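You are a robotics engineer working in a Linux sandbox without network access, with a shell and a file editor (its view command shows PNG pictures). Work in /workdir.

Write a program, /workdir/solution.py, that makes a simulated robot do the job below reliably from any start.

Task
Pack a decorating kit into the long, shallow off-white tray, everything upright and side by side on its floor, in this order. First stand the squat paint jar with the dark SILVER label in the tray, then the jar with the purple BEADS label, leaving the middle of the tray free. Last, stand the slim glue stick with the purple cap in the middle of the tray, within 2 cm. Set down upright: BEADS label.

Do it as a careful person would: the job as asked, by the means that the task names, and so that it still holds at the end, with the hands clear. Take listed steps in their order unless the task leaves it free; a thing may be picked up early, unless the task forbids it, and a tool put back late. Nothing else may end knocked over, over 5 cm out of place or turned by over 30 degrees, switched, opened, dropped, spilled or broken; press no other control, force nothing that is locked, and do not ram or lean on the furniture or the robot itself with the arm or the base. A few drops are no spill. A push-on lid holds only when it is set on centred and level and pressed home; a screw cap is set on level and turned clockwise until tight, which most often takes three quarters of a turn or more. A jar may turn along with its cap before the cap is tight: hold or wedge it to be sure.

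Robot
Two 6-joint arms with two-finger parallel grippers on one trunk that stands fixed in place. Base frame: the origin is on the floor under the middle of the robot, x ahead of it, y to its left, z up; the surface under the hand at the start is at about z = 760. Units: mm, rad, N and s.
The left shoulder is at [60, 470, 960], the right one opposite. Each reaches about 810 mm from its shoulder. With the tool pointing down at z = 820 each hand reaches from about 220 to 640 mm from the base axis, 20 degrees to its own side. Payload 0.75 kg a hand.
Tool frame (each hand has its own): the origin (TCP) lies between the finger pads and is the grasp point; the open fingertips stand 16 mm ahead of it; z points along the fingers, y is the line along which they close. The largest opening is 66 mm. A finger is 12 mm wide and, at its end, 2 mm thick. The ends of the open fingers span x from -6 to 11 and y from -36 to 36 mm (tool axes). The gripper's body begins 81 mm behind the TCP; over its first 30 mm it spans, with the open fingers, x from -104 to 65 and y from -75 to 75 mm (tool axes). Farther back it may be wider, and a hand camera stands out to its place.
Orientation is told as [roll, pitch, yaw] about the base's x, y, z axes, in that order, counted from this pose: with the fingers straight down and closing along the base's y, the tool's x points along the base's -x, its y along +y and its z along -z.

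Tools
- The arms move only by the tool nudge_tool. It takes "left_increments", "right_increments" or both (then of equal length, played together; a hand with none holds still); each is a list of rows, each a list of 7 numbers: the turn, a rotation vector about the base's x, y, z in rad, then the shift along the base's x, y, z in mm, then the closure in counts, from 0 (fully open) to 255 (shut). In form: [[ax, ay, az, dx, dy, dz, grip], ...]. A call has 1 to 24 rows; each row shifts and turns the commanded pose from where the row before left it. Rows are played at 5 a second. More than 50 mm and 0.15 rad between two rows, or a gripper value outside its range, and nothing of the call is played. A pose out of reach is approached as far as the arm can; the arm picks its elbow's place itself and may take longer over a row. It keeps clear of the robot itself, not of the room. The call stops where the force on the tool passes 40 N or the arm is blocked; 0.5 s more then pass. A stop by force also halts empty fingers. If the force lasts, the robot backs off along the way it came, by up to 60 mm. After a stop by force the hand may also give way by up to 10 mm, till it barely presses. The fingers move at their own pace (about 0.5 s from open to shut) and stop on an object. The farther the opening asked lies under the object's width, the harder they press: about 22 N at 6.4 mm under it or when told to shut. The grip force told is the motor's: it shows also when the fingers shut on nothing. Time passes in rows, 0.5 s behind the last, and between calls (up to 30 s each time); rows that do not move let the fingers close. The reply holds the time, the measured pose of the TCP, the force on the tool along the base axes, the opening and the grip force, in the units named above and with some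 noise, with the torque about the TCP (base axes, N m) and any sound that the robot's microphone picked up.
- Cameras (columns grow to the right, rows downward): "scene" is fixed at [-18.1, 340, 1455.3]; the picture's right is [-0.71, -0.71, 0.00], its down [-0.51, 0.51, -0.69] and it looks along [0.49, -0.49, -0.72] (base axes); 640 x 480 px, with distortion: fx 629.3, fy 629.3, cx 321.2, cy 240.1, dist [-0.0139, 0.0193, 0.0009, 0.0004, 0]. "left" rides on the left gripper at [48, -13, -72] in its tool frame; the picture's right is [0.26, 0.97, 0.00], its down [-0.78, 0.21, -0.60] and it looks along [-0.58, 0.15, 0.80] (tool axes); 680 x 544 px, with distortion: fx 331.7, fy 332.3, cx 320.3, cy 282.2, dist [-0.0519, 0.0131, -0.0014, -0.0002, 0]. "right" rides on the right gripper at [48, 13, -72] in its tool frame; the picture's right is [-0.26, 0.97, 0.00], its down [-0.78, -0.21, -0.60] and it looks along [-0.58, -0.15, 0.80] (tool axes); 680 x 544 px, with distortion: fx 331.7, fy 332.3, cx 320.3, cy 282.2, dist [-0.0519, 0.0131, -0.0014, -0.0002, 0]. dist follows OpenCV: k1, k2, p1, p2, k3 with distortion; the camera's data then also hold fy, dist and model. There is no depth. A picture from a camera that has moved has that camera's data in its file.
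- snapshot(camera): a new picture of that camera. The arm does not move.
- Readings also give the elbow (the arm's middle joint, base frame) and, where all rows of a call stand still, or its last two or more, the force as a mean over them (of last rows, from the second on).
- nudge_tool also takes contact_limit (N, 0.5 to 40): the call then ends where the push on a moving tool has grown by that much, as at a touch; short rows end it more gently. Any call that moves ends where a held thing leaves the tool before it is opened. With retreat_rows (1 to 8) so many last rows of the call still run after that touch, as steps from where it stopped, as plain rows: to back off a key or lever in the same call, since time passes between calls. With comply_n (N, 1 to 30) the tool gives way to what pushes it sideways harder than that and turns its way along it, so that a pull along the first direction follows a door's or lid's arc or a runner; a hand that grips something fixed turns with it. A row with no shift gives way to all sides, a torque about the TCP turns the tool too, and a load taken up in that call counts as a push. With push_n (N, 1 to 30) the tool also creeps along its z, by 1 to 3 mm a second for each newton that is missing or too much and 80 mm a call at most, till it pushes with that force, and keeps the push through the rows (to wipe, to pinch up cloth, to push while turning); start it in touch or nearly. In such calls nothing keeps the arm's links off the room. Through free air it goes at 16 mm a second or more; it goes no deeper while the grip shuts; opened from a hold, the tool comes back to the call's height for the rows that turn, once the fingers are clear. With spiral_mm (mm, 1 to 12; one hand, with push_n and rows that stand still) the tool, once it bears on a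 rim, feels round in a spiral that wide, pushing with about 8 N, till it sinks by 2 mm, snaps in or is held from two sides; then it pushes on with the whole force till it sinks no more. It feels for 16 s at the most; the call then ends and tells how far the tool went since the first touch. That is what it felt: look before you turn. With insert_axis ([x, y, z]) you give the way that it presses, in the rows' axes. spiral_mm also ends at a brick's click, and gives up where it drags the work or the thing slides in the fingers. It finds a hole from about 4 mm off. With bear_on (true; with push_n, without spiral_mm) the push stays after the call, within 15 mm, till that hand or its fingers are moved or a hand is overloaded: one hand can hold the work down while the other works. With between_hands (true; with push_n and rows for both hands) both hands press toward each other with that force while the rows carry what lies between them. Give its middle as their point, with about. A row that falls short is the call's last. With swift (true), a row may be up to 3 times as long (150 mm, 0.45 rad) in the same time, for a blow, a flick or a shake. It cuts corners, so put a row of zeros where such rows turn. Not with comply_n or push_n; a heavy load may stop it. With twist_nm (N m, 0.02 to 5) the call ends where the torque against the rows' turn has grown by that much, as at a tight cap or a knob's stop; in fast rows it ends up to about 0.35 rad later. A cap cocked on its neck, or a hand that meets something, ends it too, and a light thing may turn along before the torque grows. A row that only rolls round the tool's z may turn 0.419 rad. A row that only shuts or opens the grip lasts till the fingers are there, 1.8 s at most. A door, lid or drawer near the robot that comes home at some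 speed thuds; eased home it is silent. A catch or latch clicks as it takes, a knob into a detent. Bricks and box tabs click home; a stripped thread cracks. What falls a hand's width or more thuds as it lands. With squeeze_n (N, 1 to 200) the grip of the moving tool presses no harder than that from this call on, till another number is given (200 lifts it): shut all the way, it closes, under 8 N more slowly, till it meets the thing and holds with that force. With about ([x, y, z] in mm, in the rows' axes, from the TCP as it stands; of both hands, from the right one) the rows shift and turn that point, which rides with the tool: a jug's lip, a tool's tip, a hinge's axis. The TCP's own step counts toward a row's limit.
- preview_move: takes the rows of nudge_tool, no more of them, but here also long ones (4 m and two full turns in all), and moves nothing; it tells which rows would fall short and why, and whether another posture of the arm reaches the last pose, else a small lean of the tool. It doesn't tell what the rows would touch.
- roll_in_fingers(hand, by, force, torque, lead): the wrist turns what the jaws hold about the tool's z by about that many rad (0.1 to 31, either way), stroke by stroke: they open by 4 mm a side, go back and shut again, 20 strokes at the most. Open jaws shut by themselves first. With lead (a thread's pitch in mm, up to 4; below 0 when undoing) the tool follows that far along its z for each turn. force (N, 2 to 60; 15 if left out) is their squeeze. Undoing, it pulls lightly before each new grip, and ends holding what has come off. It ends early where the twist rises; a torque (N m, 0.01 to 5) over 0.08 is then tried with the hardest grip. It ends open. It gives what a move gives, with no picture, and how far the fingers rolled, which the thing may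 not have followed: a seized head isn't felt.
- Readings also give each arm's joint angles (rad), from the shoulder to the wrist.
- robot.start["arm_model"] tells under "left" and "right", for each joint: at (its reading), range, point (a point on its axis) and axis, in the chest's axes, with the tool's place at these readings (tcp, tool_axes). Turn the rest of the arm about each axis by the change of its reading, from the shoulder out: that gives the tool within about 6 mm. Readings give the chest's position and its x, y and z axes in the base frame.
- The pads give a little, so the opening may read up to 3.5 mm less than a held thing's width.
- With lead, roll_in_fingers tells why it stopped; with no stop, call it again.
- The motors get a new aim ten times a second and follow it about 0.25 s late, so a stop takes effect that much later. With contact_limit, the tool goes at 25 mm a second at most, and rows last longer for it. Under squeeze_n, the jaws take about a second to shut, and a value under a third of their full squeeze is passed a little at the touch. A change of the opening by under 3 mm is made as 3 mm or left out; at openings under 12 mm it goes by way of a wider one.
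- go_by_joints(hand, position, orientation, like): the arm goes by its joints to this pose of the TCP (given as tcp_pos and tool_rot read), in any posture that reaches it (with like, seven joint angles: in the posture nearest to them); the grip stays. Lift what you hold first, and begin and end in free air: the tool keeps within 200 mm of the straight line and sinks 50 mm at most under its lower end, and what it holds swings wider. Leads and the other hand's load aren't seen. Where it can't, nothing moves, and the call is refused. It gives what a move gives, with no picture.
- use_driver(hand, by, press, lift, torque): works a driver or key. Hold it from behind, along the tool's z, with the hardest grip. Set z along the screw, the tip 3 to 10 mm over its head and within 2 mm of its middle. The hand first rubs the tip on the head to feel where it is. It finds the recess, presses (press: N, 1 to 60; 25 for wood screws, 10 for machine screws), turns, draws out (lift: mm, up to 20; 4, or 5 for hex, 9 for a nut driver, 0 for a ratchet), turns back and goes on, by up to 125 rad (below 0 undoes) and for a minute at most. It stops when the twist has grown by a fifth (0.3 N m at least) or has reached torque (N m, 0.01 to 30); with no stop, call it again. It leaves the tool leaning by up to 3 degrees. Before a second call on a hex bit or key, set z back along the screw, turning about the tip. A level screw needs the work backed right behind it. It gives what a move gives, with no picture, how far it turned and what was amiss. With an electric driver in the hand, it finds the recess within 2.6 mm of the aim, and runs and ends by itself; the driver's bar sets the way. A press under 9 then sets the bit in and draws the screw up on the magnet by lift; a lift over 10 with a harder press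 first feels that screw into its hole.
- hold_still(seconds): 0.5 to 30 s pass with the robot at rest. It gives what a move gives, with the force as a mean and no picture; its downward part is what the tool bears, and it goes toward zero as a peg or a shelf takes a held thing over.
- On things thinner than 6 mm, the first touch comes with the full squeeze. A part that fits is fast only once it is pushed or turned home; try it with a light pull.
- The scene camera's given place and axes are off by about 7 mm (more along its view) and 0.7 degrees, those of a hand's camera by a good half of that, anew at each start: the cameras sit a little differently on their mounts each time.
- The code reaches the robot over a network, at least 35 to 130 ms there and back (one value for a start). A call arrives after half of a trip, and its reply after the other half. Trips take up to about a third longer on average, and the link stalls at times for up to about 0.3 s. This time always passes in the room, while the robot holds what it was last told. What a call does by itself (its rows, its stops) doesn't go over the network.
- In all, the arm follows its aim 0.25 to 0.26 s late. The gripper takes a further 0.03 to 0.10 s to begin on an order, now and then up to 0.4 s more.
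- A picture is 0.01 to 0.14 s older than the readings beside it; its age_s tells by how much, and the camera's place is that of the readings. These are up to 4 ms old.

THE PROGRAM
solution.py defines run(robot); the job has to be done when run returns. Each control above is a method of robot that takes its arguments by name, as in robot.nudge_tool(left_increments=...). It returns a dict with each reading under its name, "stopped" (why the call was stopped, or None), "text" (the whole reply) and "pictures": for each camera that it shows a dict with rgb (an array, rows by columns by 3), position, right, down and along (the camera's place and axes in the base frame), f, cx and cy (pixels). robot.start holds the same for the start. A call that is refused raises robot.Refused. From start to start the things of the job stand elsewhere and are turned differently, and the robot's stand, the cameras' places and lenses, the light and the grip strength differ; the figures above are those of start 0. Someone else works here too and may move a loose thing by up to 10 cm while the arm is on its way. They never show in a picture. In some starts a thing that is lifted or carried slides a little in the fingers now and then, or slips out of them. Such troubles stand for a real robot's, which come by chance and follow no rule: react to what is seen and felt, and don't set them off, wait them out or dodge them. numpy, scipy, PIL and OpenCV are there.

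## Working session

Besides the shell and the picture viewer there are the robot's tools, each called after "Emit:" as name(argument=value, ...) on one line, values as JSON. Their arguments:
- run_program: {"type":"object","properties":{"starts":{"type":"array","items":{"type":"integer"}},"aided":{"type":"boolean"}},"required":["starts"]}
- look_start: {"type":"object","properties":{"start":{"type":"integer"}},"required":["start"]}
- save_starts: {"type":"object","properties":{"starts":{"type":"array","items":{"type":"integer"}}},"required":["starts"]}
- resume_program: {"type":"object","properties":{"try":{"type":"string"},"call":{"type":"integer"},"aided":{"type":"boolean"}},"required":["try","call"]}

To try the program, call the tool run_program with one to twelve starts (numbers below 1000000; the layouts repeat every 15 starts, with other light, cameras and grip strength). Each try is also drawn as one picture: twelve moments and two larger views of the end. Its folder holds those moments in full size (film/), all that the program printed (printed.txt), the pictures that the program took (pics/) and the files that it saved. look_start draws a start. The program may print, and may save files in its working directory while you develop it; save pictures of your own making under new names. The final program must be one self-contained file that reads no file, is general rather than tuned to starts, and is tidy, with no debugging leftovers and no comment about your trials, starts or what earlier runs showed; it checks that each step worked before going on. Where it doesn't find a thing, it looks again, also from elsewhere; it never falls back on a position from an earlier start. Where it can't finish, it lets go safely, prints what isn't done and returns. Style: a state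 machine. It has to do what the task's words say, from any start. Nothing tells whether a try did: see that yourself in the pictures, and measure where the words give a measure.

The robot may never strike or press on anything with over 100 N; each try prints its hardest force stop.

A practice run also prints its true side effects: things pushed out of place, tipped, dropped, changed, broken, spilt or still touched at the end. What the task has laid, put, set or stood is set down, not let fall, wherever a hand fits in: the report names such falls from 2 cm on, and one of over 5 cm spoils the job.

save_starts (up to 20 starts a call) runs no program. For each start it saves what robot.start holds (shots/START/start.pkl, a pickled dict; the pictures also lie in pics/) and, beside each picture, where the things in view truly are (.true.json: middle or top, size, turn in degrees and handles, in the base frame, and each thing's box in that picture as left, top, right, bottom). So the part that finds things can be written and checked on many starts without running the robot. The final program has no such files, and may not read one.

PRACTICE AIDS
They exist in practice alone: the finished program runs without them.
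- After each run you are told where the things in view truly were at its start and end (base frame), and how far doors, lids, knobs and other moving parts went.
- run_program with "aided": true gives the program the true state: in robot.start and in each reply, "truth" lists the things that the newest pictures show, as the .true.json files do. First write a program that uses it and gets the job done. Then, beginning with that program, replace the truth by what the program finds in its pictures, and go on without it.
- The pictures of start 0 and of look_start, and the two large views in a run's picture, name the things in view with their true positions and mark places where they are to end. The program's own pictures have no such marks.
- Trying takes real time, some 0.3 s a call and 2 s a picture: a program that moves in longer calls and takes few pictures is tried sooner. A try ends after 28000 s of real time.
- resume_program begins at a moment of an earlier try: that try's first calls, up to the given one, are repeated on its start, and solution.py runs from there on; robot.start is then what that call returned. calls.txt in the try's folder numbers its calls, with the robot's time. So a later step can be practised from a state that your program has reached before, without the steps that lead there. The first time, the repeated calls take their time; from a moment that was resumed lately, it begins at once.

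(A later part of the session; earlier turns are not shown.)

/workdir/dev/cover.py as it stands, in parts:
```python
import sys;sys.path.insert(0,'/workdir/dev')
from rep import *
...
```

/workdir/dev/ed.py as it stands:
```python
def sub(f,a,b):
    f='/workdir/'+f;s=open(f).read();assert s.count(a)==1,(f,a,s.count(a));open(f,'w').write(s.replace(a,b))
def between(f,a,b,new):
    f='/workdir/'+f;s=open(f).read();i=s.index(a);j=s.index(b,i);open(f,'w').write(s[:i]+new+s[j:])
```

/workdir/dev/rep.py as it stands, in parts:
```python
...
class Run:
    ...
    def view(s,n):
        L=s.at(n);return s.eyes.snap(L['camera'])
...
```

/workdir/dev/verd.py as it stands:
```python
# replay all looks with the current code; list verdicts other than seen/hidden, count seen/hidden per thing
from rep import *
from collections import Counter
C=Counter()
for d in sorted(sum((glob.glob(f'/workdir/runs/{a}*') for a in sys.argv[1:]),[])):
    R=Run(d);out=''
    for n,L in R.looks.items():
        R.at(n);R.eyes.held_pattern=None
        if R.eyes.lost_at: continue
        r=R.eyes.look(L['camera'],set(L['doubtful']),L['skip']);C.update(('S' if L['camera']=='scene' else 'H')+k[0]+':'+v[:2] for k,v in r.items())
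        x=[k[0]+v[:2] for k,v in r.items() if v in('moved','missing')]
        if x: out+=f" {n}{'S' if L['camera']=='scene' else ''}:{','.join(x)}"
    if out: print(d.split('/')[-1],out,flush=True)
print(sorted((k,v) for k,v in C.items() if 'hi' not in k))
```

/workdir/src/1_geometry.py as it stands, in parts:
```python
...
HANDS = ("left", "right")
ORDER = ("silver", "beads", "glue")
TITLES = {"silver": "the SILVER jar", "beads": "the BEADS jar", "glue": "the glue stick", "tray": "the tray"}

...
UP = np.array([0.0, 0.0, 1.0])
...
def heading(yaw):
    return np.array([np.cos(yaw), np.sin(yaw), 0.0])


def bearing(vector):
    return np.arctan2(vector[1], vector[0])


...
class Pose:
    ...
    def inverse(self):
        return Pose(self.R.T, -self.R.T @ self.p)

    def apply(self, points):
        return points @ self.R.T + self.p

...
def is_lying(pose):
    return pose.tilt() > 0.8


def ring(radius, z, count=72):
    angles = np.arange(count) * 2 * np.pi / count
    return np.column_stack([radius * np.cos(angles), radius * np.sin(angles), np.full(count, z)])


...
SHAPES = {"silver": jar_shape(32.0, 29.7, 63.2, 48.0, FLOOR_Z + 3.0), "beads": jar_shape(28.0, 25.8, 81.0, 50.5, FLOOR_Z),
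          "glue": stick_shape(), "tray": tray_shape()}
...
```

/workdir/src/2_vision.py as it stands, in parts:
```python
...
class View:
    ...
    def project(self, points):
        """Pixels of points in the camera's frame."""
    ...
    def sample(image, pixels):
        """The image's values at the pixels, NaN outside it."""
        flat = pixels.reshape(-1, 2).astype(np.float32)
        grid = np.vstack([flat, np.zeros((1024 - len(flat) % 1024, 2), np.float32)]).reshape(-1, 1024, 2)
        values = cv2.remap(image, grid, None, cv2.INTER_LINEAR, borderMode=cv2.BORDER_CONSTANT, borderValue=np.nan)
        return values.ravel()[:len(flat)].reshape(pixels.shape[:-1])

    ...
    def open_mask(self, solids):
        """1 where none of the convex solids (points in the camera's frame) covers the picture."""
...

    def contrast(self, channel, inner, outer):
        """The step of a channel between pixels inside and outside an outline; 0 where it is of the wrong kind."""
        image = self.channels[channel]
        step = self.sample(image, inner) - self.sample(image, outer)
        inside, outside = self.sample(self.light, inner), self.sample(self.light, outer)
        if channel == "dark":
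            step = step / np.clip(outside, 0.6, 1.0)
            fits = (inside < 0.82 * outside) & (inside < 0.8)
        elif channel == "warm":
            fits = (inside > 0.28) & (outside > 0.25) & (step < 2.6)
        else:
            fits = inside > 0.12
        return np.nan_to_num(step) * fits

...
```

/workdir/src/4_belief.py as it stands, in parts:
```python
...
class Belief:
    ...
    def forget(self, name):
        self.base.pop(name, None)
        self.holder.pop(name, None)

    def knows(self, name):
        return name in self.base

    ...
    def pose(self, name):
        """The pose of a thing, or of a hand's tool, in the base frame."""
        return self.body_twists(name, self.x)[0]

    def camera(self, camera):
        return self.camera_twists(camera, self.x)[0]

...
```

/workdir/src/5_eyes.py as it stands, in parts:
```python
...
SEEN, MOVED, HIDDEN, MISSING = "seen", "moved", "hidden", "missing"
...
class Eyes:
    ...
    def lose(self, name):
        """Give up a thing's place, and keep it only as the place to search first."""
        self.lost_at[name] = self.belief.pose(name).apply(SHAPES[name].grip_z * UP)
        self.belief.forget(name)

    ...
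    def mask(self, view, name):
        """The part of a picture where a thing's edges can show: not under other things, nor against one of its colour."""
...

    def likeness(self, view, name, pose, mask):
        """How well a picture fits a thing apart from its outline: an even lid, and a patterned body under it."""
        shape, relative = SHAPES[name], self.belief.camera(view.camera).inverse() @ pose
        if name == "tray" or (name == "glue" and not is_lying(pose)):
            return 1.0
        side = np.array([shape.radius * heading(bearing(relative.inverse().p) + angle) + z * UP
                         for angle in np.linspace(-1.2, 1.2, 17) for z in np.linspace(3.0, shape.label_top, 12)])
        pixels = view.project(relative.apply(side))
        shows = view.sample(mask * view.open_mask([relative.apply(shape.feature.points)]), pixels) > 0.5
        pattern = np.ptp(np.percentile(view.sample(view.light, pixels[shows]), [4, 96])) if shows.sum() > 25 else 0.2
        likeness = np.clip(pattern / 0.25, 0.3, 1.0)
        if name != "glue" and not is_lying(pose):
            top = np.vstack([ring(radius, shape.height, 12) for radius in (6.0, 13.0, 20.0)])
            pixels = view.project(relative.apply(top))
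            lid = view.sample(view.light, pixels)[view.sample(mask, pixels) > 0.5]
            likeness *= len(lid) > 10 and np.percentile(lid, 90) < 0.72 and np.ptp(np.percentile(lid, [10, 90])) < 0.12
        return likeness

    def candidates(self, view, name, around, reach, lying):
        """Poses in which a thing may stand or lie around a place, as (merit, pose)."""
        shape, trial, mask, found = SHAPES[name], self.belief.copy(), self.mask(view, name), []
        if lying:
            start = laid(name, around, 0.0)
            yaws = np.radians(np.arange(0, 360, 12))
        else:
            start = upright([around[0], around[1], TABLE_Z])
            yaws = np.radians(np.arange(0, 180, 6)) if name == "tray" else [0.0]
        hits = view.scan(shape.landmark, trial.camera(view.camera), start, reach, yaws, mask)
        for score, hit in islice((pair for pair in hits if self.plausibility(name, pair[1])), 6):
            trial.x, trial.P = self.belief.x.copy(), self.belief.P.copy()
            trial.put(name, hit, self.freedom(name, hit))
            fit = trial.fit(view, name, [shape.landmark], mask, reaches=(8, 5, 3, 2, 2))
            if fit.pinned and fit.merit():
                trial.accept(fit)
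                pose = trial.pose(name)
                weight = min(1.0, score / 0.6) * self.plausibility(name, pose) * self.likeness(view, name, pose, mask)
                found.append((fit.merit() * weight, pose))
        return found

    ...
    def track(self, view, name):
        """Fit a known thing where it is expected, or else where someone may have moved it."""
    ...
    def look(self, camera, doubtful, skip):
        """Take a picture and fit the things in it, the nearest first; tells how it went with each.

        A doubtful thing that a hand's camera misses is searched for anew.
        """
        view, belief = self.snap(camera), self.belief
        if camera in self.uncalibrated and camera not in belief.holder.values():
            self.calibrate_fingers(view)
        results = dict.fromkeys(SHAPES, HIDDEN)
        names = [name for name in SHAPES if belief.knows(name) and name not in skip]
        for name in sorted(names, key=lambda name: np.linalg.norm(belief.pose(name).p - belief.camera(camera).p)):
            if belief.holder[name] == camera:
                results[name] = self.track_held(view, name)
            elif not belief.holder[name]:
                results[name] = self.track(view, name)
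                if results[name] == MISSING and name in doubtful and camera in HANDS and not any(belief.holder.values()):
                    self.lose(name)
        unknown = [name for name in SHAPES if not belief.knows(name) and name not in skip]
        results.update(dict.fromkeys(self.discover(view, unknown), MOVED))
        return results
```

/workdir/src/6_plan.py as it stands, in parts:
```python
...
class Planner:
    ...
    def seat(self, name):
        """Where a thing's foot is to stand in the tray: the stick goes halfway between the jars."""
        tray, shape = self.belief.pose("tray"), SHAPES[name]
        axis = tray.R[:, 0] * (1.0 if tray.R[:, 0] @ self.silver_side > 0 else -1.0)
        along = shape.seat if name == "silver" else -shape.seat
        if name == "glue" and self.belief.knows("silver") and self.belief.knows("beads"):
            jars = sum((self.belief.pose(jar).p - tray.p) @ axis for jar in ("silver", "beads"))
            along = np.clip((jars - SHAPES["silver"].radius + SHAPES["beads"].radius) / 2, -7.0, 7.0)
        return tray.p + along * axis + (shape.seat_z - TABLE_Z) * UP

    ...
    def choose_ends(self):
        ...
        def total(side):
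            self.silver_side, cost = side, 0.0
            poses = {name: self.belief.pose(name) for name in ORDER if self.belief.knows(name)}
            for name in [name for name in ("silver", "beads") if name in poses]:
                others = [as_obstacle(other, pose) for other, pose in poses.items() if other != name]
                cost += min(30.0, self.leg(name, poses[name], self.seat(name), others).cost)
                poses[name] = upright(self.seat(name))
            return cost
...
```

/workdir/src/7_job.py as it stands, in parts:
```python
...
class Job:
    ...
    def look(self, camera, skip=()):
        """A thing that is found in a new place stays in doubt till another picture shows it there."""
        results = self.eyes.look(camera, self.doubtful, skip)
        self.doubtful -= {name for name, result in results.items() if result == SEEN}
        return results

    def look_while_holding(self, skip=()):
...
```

```bash
cd /workdir; export OMP_NUM_THREADS=1; python3 - <<'E'
import sys;sys.path.insert(0,'/workdir/dev')
from ed import *
sub('src/2_vision.py','''    def contrast(self''','''    def label(self, pixels):
        """Which jar's label these pixels show, by its purple or dark blue; None where they show neither."""
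        if len(pixels) < 60:
            return None
        purple = self.sample(self.channels["purple"], pixels) > 2.2 * np.maximum(self.sample(self.light, pixels), 0.2)
        blue = (self.sample(self.channels["warm"], pixels) < np.median(self.channels["warm"]) - 3.25) & ~purple
        if purple.mean() > max(0.1, blue.mean()):
            return "beads"
        return "silver" if blue.mean() > 0.03 > purple.mean() else None

    def contrast(self''')
f='src/5_eyes.py'
between(f,'    def likeness(','    def candidates(','''    def side_pixels(self, view, name, pose, mask):
        """Pixels all over what shows of a thing's side."""
        shape, relative = SHAPES[name], self.belief.camera(view.camera).inverse() @ pose
        side = np.array([shape.radius * heading(bearing(relative.inverse().p) + angle) + z * UP
                         for angle in np.linspace(-1.2, 1.2, 17) for z in np.linspace(3.0, shape.label_top, 12)])
        pixels = view.project(relative.apply(side))
        return pixels[view.sample(mask * view.open_mask([relative.apply(shape.feature.points)]), pixels) > 0.5]

    def likeness(self, view, name, pose, mask):
        """How well a picture fits a thing apart from its outline: its label, else a patterned body and an even lid."""
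        if name == "tray" or (name == "glue" and not is_lying(pose)):
            return 1.0
        side = self.side_pixels(view, name, pose, mask)
        if name in JARS and view.label(side):
            return float(view.label(side) == name)
        pattern = np.ptp(np.percentile(view.sample(view.light, side), [4, 96])) if len(side) > 25 else 0.2
        likeness = np.clip(pattern / 0.25, 0.3, 1.0)
        if name in JARS and not is_lying(pose):
            top = np.vstack([ring(radius, SHAPES[name].height, 12) for radius in (6.0, 13.0, 20.0)])
            pixels = view.project((self.belief.camera(view.camera).inverse() @ pose).apply(top))
            lid = view.sample(view.light, pixels)[view.sample(mask, pixels) > 0.5]
            likeness *= len(lid) > 10 and np.percentile(lid, 90) < 0.8 and np.ptp(np.percentile(lid, [10, 90])) < 0.15
        return likeness

    def is_other_jar(self, view, name):
        side = self.side_pixels(view, name, self.belief.pose(name), self.mask(view, name))
        return name in JARS and view.label(side) not in (name, None)

''')
sub(f,'''        A doubtful thing that a hand's camera misses is searched for anew.
''','''        A doubtful thing that a hand's camera misses is searched for anew, and so are jars that were mixed up.
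''')
sub(f,'''                results[name] = self.track(view, name)
                if results[name] == MISSING and name in doubtful and camera in HANDS and not any(belief.holder.values()):
                    self.lose(name)
''','''                results[name] = self.track(view, name)
        if camera in HANDS and not any(belief.holder.values()):
            checked = [name for name in names if name in doubtful]
            if any(results[name] != HIDDEN and self.is_other_jar(view, name) for name in checked):
                for jar in JARS:
                    results[jar] = MISSING
                    belief.forget(jar)
            for name in checked:
                if results[name] == MISSING and belief.knows(name):
                    self.lose(name)
''')
sub('src/1_geometry.py','''ORDER = ("silver", "beads", "glue")
''','''JARS = ("silver", "beads")
ORDER = (*JARS, "glue")
''')
sub('src/6_plan.py','''if name == "glue" and self.belief.knows("silver") and self.belief.knows("beads"):
            jars = sum((self.belief.pose(jar).p - tray.p) @ axis for jar in ("silver", "beads"))''','''if name == "glue" and all(self.belief.knows(jar) for jar in JARS):
            jars = sum((self.belief.pose(jar).p - tray.p) @ axis for jar in JARS)''')
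sub('src/6_plan.py','''[name for name in ("silver", "beads") if name in poses]''','''[jar for jar in JARS if jar in poses]''')
sub('src/7_job.py','''        self.doubtful -= {name for name, result in results.items() if result == SEEN}
''','''        self.doubtful -= {name for name, result in results.items() if result == SEEN}
        self.doubtful |= {name for name in SHAPES if not self.belief.knows(name)}
''')
sub('src/5_eyes.py',"any(results[name] != HIDDEN and self.is_other_jar","any(results[name] == SEEN and self.is_other_jar")
E
(python3 dev/t_find.py $(seq 0 29) > /tmp/f0.txt &  python3 dev/t_find.py $(seq 30 59) > /tmp/f1.txt; wait); cat /tmp/f0.txt /tmp/f1.txt; cd dev; (python3 verd.py 014 > /tmp/v0.txt & python3 verd.py 015 016 > /tmp/v1.txt; wait); cat /tmp/v0.txt /tmp/v1.txt
```

```text
9:  s0.89/0.00 b0.93/0.00 g0.96/0.00 t0.61/0.52 t@[ 637. -259.] 7s
15:  s0.97/0.54 b0.98/0.47 g0.84/0.00 t0.77/0.00 s@[ 740. -154.] b@[ 621. -186.] 7s
17:  s0.99/0.53 b0.99/0.33 g0.91/0.00 t0.91/0.00 s@[ 731. -121.] 5s
19:  s0.98/0.47 b0.99/0.53 g0.87/0.00 t0.57/0.00 s@[ 536. 1061.] b@[ 537. 1020.] 7s
22:  s0.00/0.00!NONE b0.98/0.28 g0.75/0.00 t0.57/0.00 7s
27:  s0.97/0.82 b0.99/0.44 g0.88/0.00 t0.86/0.16 s@[742. 423.] 6s
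30:  s0.63/0.00 b0.00/0.60!NONE g0.50/0.00 t0.85/0.00 b@[449. 169.] 9s
35:  s0.94/0.00 b0.97/0.00 g0.81/0.00 t0.72/0.50 t@[ 607. -312.] 8s
41:  s0.99/0.00 b0.98/0.34 g0.96/0.00 t0.65/0.48 t@[ 671. -320.] 8s
48:  s0.92/0.00 b0.94/0.30 g0.88/0.00 t0.88/0.62 t@[ 604. -322.] 7s
49:  s0.96/0.48 b0.97/0.46 g0.92/0.00 t0.75/0.00 s@[382. 798.] s@[385. 788.] 5s
50:  s0.95/0.39 b0.98/0.00 g0.50/0.00 t0.80/0.57 t@[ 552. -340.] 8s
57:  s0.96/0.66 b0.99/0.42 g0.84/0.00 t0.89/0.22 s@[766. 417.] 5s
014_start13  111:smo
014_start23  53:smi 55:smi
[('Hb:se', 138), ('Hg:se', 113), ('Hs:mi', 2), ('Hs:mo', 1), ('Hs:se', 181), ('Ht:se', 147), ('Sb:se', 38), ('Sg:se', 29), ('Ss:se', 44), ('St:se', 36)]
015_start1  48:bmi 60:bmi 68:bmi
016_start11  102:bmo,tmo 103:bmo,tmo
[('Hb:mi', 3), ('Hb:mo', 2), ('Hb:se', 234), ('Hg:se', 248), ('Hs:se', 326), ('Ht:mo', 2), ('Ht:se', 244), ('Sb:se', 73), ('Sg:se', 61), ('Ss:se', 90), ('St:se', 111)]
```

```bash
cd /workdir && cat build.sh && wc -l src/* && ls runs dev
```

```text
#!/bin/bash
# ./build.sh final | ./build.sh ["dict(glue=1,beads=.7,silver=.7,seed=0)"]
cd /workdir; cat src/*.py > solution.py; [ "$1" = final ] || { cat dev/hook.py >> solution.py; echo "_SAB=${1:-None}" >> solution.py; }
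python3 -m py_compile solution.py
  237 src/1_geometry.py
  187 src/2_vision.py
  153 src/3_arm.py
  157 src/4_belief.py
  265 src/5_eyes.py
  220 src/6_plan.py
  421 src/7_job.py
 1640 total
dev:
ba.py
ba2.py
base.py
cover.py
crops.py
ed.py
exp2.py
exp3.py
exp_seat.py
fing.py
fit0.py
fr.py
fr2.py
held.py
hook.py
hov.py
ident.py
kin0.py
klt.py
m.py
mont.py
moves.py
rep.py
s.py
slips.py
t_cand.py
t_find.py
t_scan.py
t_survey.py
verd.py
vis0.py

runs:
002_start0
003_start0
004_start0
004_start3
004_start9
006_start3
007_start0
008_start0
009_start1
009_start2
009_start3
009_start4
009_start5
009_start6
009_start7
009_start8
011_start1
011_start22
011_start4
012_start1
012_start10
012_start11
012_start12
012_start13
012_start14
012_start4
012_start9
013_start13
014_start10
014_start13
014_start14
014_start15
014_start17
014_start18
014_start20
014_start23
015_start0
015_start1
015_start2
015_start3
015_start5
015_start6
016_start11
016_start12
016_start16
016_start7
016_start8
016_start9
```

```bash
cd /workdir && cat src/1_geometry.py src/2_vision.py
```

```text
"""Pack the SILVER jar, the BEADS jar and the glue stick into the tray.

The outlines of the things and of the fingers are fitted in the pictures. A Kalman filter keeps
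where the things are and how far the arms and cameras lie from their readings. A state machine
picks up and sets down one thing after the other, and looks again before and after each step.
Units are mm and rad.
"""
import copy
from collections import Counter
from contextlib import suppress
from dataclasses import dataclass, replace
from functools import lru_cache, partial
from itertools import combinations, islice, product

import cv2
import numpy as np
from scipy.spatial.transform import Rotation

HANDS = ("left", "right")
JARS = ("silver", "beads")
ORDER = (*JARS, "glue")
TITLES = {"silver": "the SILVER jar", "beads": "the BEADS jar", "glue": "the glue stick", "tray": "the tray"}

TABLE_Z = 760.0
FLOOR_Z = TABLE_Z + 4.0
TRAY_HALF = np.array([85.0, 35.0])
UP = np.array([0.0, 0.0, 1.0])
TOOL_DOWN = np.diag([-1.0, 1.0, -1.0])
PINCH = np.array([2.0, 0.0, 7.0])  # where the fingers hold a thing, in the tool frame
FULL_GAP = 66.0


# ---------------------------------------------------------------- geometry

def skew(v):
    return np.array([[0.0, -v[2], v[1]], [v[2], 0.0, -v[0]], [-v[1], v[0], 0.0]])


def turn(vector):
    """The rotation matrix of a rotation vector."""
    return cv2.Rodrigues(np.asarray(vector, float))[0]


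def turn_vector(matrix):
    return Rotation.from_matrix(matrix).as_rotvec()


def heading(yaw):
    return np.array([np.cos(yaw), np.sin(yaw), 0.0])


def bearing(vector):
    return np.arctan2(vector[1], vector[0])


def unit(vector):
    return vector / np.linalg.norm(vector)


def flat_length(vector):
    return np.hypot(vector[..., 0], vector[..., 1])


def tool_axes(yaw, lean):
    """Fingers that close level and lean from straight down toward the heading yaw."""
    return turn(yaw * UP) @ turn([0.0, -lean, 0.0]) @ TOOL_DOWN


@dataclass
class Pose:
    R: np.ndarray
    p: np.ndarray

    def __matmul__(self, other):
        return Pose(self.R @ other.R, self.R @ other.p + self.p)

    def inverse(self):
        return Pose(self.R.T, -self.R.T @ self.p)

    def apply(self, points):
        return points @ self.R.T + self.p

    def shifted(self, shift):
        return Pose(self.R, self.p + shift)

    def tilt(self):
        return np.arccos(np.clip(self.R[2, 2], -1.0, 1.0))

    def toward(self, other, share):
        return Pose(turn(share * turn_vector(other.R @ self.R.T)) @ self.R, self.p + share * (other.p - self.p))

    def steps_to(self, other, shift, angle):
        """Poses on the straight way to another, no farther apart than shift and angle."""
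        count = max(np.linalg.norm(other.p - self.p) / shift, np.linalg.norm(turn_vector(other.R @ self.R.T)) / angle)
        count = max(1, int(np.ceil(count)))
        return [self.toward(other, (k + 1) / count) for k in range(count)]


def upright(foot):
    return Pose(np.eye(3), np.array(foot, float))


def is_lying(pose):
    return pose.tilt() > 0.8


def ring(radius, z, count=72):
    angles = np.arange(count) * 2 * np.pi / count
    return np.column_stack([radius * np.cos(angles), radius * np.sin(angles), np.full(count, z)])


def rounded_rectangle(half_length, half_width, radius, z):
    points = []
    for quarter, (sx, sy) in enumerate([(1, 1), (-1, 1), (-1, -1), (1, -1)]):
        for angle in np.linspace(0, np.pi / 2, 7) + quarter * np.pi / 2:
            points.append([sx * (half_length - radius) + radius * np.cos(angle),
                           sy * (half_width - radius) + radius * np.sin(angle), z])
    return np.array(points)


def box(xs, ys, zs):
    return np.array(list(product(xs, ys, zs)), float)


# ---------------------------------------------------------------- shapes

@dataclass
class Feature:
    """A convex part whose outline shows in one colour channel; edges among its blind points do not."""
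    channel: str
    points: np.ndarray
    blind: np.ndarray


@dataclass
class Shape:
    """A thing, with its origin in the middle of its foot."""
    feature: Feature  # what it is followed by
    landmark: Feature  # what it is found by
    body: np.ndarray
    radius: float
    height: float
    label_top: float = 0.0
    grip_z: float = 0.0
    grip_width: float = 0.0
    seat: float = 0.0  # how far from the middle of the tray it is to stand
    seat_z: float = FLOOR_Z  # the height of its foot there
    marks: tuple = ()  # further features that show from close by


def cap_feature(channel, radius, low, high, chamfer, low_edge_shows):
    points = np.vstack([ring(radius, low), ring(radius, high - chamfer), ring(radius - chamfer, high)])
    return Feature(channel, points, (points[:, 2] == low) & (not low_edge_shows))


def jar_shape(radius, lid_radius, height, seat, seat_z):
    lid = cap_feature("dark", lid_radius, height - 13.0, height, 0.8, False)
    body = np.vstack([ring(radius - 3, 0.0, 24), ring(radius, 4.0, 24), ring(radius, height - 22, 24),
                      ring(lid_radius, height, 24)])
    return Shape(lid, lid, body, radius, height, height - 22.0, height - 6.5, 2 * lid_radius, seat, seat_z)


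def stick_shape():
    cap = cap_feature("purple", 12.1, 59.3, 96.6, 2.0, True)
    stripe = np.vstack([ring(12.2, 16.3), ring(12.2, 19.9)])
    body = np.vstack([ring(12.4, 0.0, 16), ring(12.4, 96.6, 16)])
    return Shape(cap, cap, body, 12.4, 96.6, 55.0, 85.0, 24.2, marks=(Feature("purple", stripe, stripe[:, 2] > 18.0),))


def tray_shape():
    """Where the outer wall shows, the edge lies at its rim or at its foot, as the light falls."""
    rim = rounded_rectangle(85.3, 35.4, 9.2, 10.8)
    body = np.vstack([rim, rounded_rectangle(80.5, 31.1, 7.2, 1.9)])
    return Shape(Feature("warm", body, body[:, 2] < 5.0), Feature("warm", rim, rim[:, 2] < 5.0), body, 92.0, 12.0)


# The SILVER jar is as wide as the tray, so its foot comes to rest where the floor curves up into the walls.
SHAPES = {"silver": jar_shape(32.0, 29.7, 63.2, 48.0, FLOOR_Z + 3.0), "beads": jar_shape(28.0, 25.8, 81.0, 50.5, FLOOR_Z),
          "glue": stick_shape(), "tray": tray_shape()}

FINGER_END = np.vstack([box([-1.36, 8.59], [0.08, 1.89], [16.0]), box([-14.85, 14.0], [3.75], [-22.0]),
                        box([-13.0, 16.24], [18.23], [-22.0])])
FINGER_ROOT = np.vstack([FINGER_END[4:], box([-28.0, 22.0], [2.0, 45.0], [-52.0])])
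GRIPPER_BODY = box([-104.0, 65.0], [-75.0, 75.0], [-81.0, -111.0])


def laid(name, middle, yaw):
    """A thing on its side on the table, with its top toward a heading."""
    shape = SHAPES[name]
    foot = np.array([middle[0], middle[1], TABLE_Z + shape.radius]) - shape.height / 2 * heading(yaw)
    return Pose(turn(yaw * UP) @ turn([0.0, np.pi / 2, 0.0]), foot)


def as_obstacle(name, pose):
    """An upright cylinder round a thing, as (middle, radius, top)."""
    body = pose.apply(SHAPES[name].body)
    middle = (body.min(axis=0) + body.max(axis=0)) / 2
    return middle, flat_length(body - middle).max(), body[:, 2].max()


def clearance(points, obstacles):
    """The least distance of points from upright cylinders."""
    least = np.inf
    for middle, radius, top in obstacles:
        aside, above = flat_length(points - middle) - radius, points[:, 2] - top
        distance = np.where((aside > 0) & (above > 0), np.hypot(aside, above), np.maximum(aside, above))
        least = min(least, distance.min())
    return least


def displacement(name, before, after):
    """How far a thing's body lies from where it lay, whichever way round it is turned."""
    a, b = (pose.apply(SHAPES[name].body) for pose in (before, after))
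    return max(np.abs(a.min(axis=0) - b.min(axis=0)).max(), np.abs(a.max(axis=0) - b.max(axis=0)).max())


def on_finger(points, side, gap):
    """Points given from a finger's inner face, in the tool frame."""
    return (points + [0.0, gap / 2, 0.0]) * [1.0, side, 1.0]


def finger_feature(side, gap):
    return Feature("dark", on_finger(FINGER_END, side, gap), FINGER_END[:, 2] < 0)


@lru_cache
def hand_skin(gap):
    """Points all over the fingers, the hand's camera and the front of the gripper, in the tool frame."""
    finger = np.vstack([np.linspace(FINGER_END[:4], FINGER_END[[4, 5, 6, 7]], 6).reshape(-1, 3),
                        box(np.linspace(-20, 20, 4), [4.0, 18.0, 32.0], [-36.0]),
                        box(np.linspace(-25, 22, 4), [4.0, 18.0, 32.0, 45.0], [-52.0, -66.0])])
    camera = box([34.0, 50.0, 66.0], np.linspace(-30, 30, 5), [-64.0])
    gripper = box(np.linspace(-104, 65, 12), np.linspace(-75, 75, 11), [-81.0])
    flanks = box([-104.0, 65.0], np.linspace(-75, 75, 11), [-96.0, -111.0])
    return np.vstack([on_finger(finger, -1, gap), on_finger(finger, 1, gap), camera, gripper, flanks])


# ---------------------------------------------------------------- pictures

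@dataclass
class Outline:
    """Samples of a feature's outline: points on the feature, their pixels and outward normals."""
    points: np.ndarray
    pixels: np.ndarray
    normals: np.ndarray

    def __getitem__(self, keep):
        return Outline(self.points[keep], self.pixels[keep], self.normals[keep])

    def __len__(self):
        return len(self.points)


class View:
    """A picture with its lens, and channels in which a clear outline is a step of about 1."""

    def __init__(self, camera, picture):
        self.camera = camera
        axes = np.column_stack([picture["right"], picture["down"], picture["along"]])
        self.given = Pose(Rotation.from_matrix(axes).as_matrix(), np.array(picture["position"], float))
        self.focal = np.array([picture["f"], picture.get("fy", picture["f"])])
        self.centre = np.array([picture["cx"], picture["cy"]])
        self.distortion = np.array(picture.get("dist", np.zeros(5)), float)
        rgb = np.asarray(picture["rgb"], np.float32)
        sharp = cv2.GaussianBlur(rgb, (0, 0), 0.7)
        logs = np.log(cv2.GaussianBlur(rgb, (0, 0), 1.0) + 8.0)
        white = np.percentile(sharp.mean(axis=2), 75)
        self.light = (sharp.mean(axis=2) / white).astype(np.float32)
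        purple = np.minimum((sharp[..., 0] + sharp[..., 2]) / 2, sharp[..., 2]) - sharp[..., 1]
        self.channels = {"dark": -2.0 * self.light,
                         "warm": 13.0 * (logs[..., 0] - logs[..., 2]),
                         "purple": (8.0 * purple / white).astype(np.float32)}

    def project(self, points):
        """Pixels of points in the camera's frame."""
        depth = np.maximum(points[..., 2], 1.0)
        x, y = points[..., 0] / depth, points[..., 1] / depth
        r2 = np.minimum(x * x + y * y, 4.0)
        k1, k2, p1, p2, k3 = self.distortion
        radial = 1 + r2 * (k1 + r2 * (k2 + r2 * k3))
        bent = [x * radial + 2 * p1 * x * y + p2 * (r2 + 2 * x * x), y * radial + p1 * (r2 + 2 * y * y) + 2 * p2 * x * y]
        return np.stack(bent, axis=-1) * self.focal + self.centre

    def contains(self, pixels, margin=0.0):
        height, width = self.light.shape
        return np.all((pixels >= margin) & (pixels <= [width - 1 - margin, height - 1 - margin]), axis=-1)

    @staticmethod
    def sample(image, pixels):
        """The image's values at the pixels, NaN outside it."""
        flat = pixels.reshape(-1, 2).astype(np.float32)
        grid = np.vstack([flat, np.zeros((1024 - len(flat) % 1024, 2), np.float32)]).reshape(-1, 1024, 2)
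        values = cv2.remap(image, grid, None, cv2.INTER_LINEAR, borderMode=cv2.BORDER_CONSTANT, borderValue=np.nan)
        return values.ravel()[:len(flat)].reshape(pixels.shape[:-1])

    def outline(self, feature, pose, most=200):
        """The outline of a feature whose pose in the camera's frame is given."""
        seen = pose.apply(feature.points)
        if seen[:, 2].min() < 10.0:
            return Outline(np.zeros((0, 3)), np.zeros((0, 2)), np.zeros((0, 2)))
        plane = seen[:, :2] / seen[:, 2:]
        first = cv2.convexHull(plane.astype(np.float32), returnPoints=False).ravel()
        second = np.roll(first, -1)
        shows = ~(feature.blind[first] & feature.blind[second])
        first, second = first[shows], second[shows]
        lengths = np.linalg.norm(plane[second] - plane[first], axis=1) * self.focal[0]
        marks = np.concatenate([[0.0], np.cumsum(lengths)])
        count = int(np.clip(marks[-1] / 4, 24, most)) if len(first) else 0
        along = (np.arange(count) + 0.5) * marks[-1] / max(count, 1)
        edge = np.searchsorted(marks, along) - 1
        a, b, share = first[edge], second[edge], (along - marks[edge]) / lengths[edge]
        share = share * seen[a, 2] / (share * seen[a, 2] + (1 - share) * seen[b, 2])
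        span = feature.points[b] - feature.points[a]
        points = feature.points[a] + share[:, None] * span
        pixels = self.project(pose.apply(points))
        tangents = self.project(pose.apply(points + 1e-3 * span)) - pixels
        normals = tangents[:, ::-1] * [1.0, -1.0] / np.linalg.norm(tangents, axis=1)[:, None]
        return Outline(points, pixels, normals)

    def open_mask(self, solids):
        """1 where none of the convex solids (points in the camera's frame) covers the picture."""
        mask = np.ones(self.light.shape, np.float32)
        for points in solids:
            points = points[points[:, 2] > 8.0]
            if len(points) > 2:
                plane = (points[:, :2] / points[:, 2:]).astype(np.float32)
                hull = points[cv2.convexHull(plane, returnPoints=False).ravel()]
                rim = np.linspace(hull, np.roll(hull, -1, axis=0), 8, endpoint=False, axis=1).reshape(-1, 3)
                cv2.fillPoly(mask, [np.clip(self.project(rim), -5000, 5000).round().astype(np.int32)], 0.0)
        return cv2.erode(mask, np.ones((7, 7), np.uint8))

    def interior(self, points):
        """1 well inside a convex solid."""
        return cv2.erode(1.0 - self.open_mask([points]), np.ones((15, 15), np.uint8))

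    def pattern(self):
        """The picture's fine detail, whatever the light."""
        logs = np.log(self.light + 0.1)
        return cv2.GaussianBlur(logs, (0, 0), 1.2) - cv2.GaussianBlur(logs, (0, 0), 4.0)

    def label(self, pixels):
        """Which jar's label these pixels show, by its purple or dark blue; None where they show neither."""
        if len(pixels) < 60:
            return None
        purple = self.sample(self.channels["purple"], pixels) > 2.2 * np.maximum(self.sample(self.light, pixels), 0.2)
        blue = (self.sample(self.channels["warm"], pixels) < np.median(self.channels["warm"]) - 3.25) & ~purple
        if purple.mean() > max(0.1, blue.mean()):
            return "beads"
        return "silver" if blue.mean() > 0.03 > purple.mean() else None

    def contrast(self, channel, inner, outer):
        """The step of a channel between pixels inside and outside an outline; 0 where it is of the wrong kind."""
        image = self.channels[channel]
        step = self.sample(image, inner) - self.sample(image, outer)
        inside, outside = self.sample(self.light, inner), self.sample(self.light, outer)
        if channel == "dark":
            step = step / np.clip(outside, 0.6, 1.0)
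            fits = (inside < 0.82 * outside) & (inside < 0.8)
        elif channel == "warm":
            fits = (inside > 0.28) & (outside > 0.25) & (step < 2.6)
        else:
            fits = inside > 0.12
        return np.nan_to_num(step) * fits

    def edges(self, channel, outline, reach):
        """How far along its normal each sample has its edge, and whether that edge is clear."""
        offsets = np.arange(-reach - 3.0, reach + 3.01, 0.5)
        normals = outline.normals
        rays = outline.pixels[:, None] + offsets[None, :, None] * normals[:, None]
        sideways = (normals[:, ::-1] * [1.0, -1.0])[:, None]
        profile = np.mean([self.sample(self.channels[channel], rays + s * sideways) for s in (-1.5, 0.0, 1.5)], axis=0)
        fall, offsets = np.nan_to_num(profile[:, :-4] - profile[:, 4:]), offsets[2:-2]
        best = np.argmax(fall * np.exp(-0.5 * (offsets / (reach + 1.0)) ** 2), axis=1)
        peak = np.clip(best, 2, len(offsets) - 3)
        before, at, after = (fall[np.arange(len(peak)), peak + k] for k in (-2, 0, 2))
        found = offsets[peak] + np.clip(0.5 * (before - after) / np.minimum(before - 2 * at + after, -1e-6), -1, 1)
        pixels = outline.pixels + found[:, None] * normals
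        return found, (best == peak) & (self.contrast(channel, pixels - 3 * normals, pixels + 3 * normals) > 0.3)

    def uncovered(self, outline, mask):
        return outline[self.contains(outline.pixels, 5.0) & (self.sample(mask, outline.pixels) > 0.5)]

    def measure(self, features, pose, mask, reach):
        """The uncovered samples of the outlines of features of one channel, with their edges."""
        parts = [self.uncovered(self.outline(feature, pose), mask) for feature in features]
        outline = Outline(*(np.vstack([getattr(part, field) for part in parts]) for field in ("points", "pixels", "normals")))
        return outline, *self.edges(features[0].channel, outline, reach)

    def scan(self, feature, camera, pose, reach, yaws, mask):
        """Slide and turn a feature over the table; yields distinct (score, pose) pairs, the best first."""
        centre = feature.points.mean(axis=0)
        tile = min(0.25 * np.linalg.norm(pose.apply(centre) - camera.p), 2 * reach)
        side = np.arange(-np.ceil(reach / tile - 0.5), np.ceil(reach / tile - 0.5) + 1) * tile
        to_camera, hits = camera.inverse(), []
        for dx, dy in product(side, side):
            middle = pose.apply(centre) + [dx, dy, 0.0]
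            seen = to_camera.apply(middle)
            if seen[2] < 20.0 or not self.contains(self.project(seen), -0.3 * self.focal[0]):
                continue
            pixel = np.linalg.norm(seen) / self.focal[0]
            step = max(2.0 * pixel, 0.024 * np.ptp(feature.points, axis=0).max(), tile / 40)
            grid = np.arange(-tile / 2, tile / 2, step) + step / 2
            shifts = box(grid, grid, [0.0])
            for yaw in yaws:
                axes = turn(yaw * UP) @ pose.R
                turned = Pose(axes, middle - axes @ centre)
                outline = self.outline(feature, to_camera @ turned, 40)
                if not len(outline):
                    continue
                pixels = self.project(to_camera.apply(turned.apply(outline.points))[None] + (shifts @ camera.R)[:, None])
                across = max(2.5, step / pixel) * outline.normals
                usable = self.sample(mask, pixels) > 0.5
                steps = np.clip(self.contrast(feature.channel, pixels - across, pixels + across), -0.5, 1.0)
                scores = (steps * usable).sum(axis=1) / (0.75 * usable.sum(axis=1) + 0.25 * len(outline))
                for _ in range(3):
                    k = np.argmax(scores)
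                    hits.append((scores[k], turned.shifted(shifts[k])))
                    scores[flat_length(shifts - shifts[k]) < 20.0] = -1.0
        given = []
        for score, hit in sorted(hits, key=lambda pair: -pair[0]):
            if score > 0.25 and all(flat_length(hit.apply(centre) - other.apply(centre)) > 20.0
                                    or hit.R[:, 2] @ other.R[:, 2] < 0 for other in given):
                given.append(hit)
                yield score, hit
```

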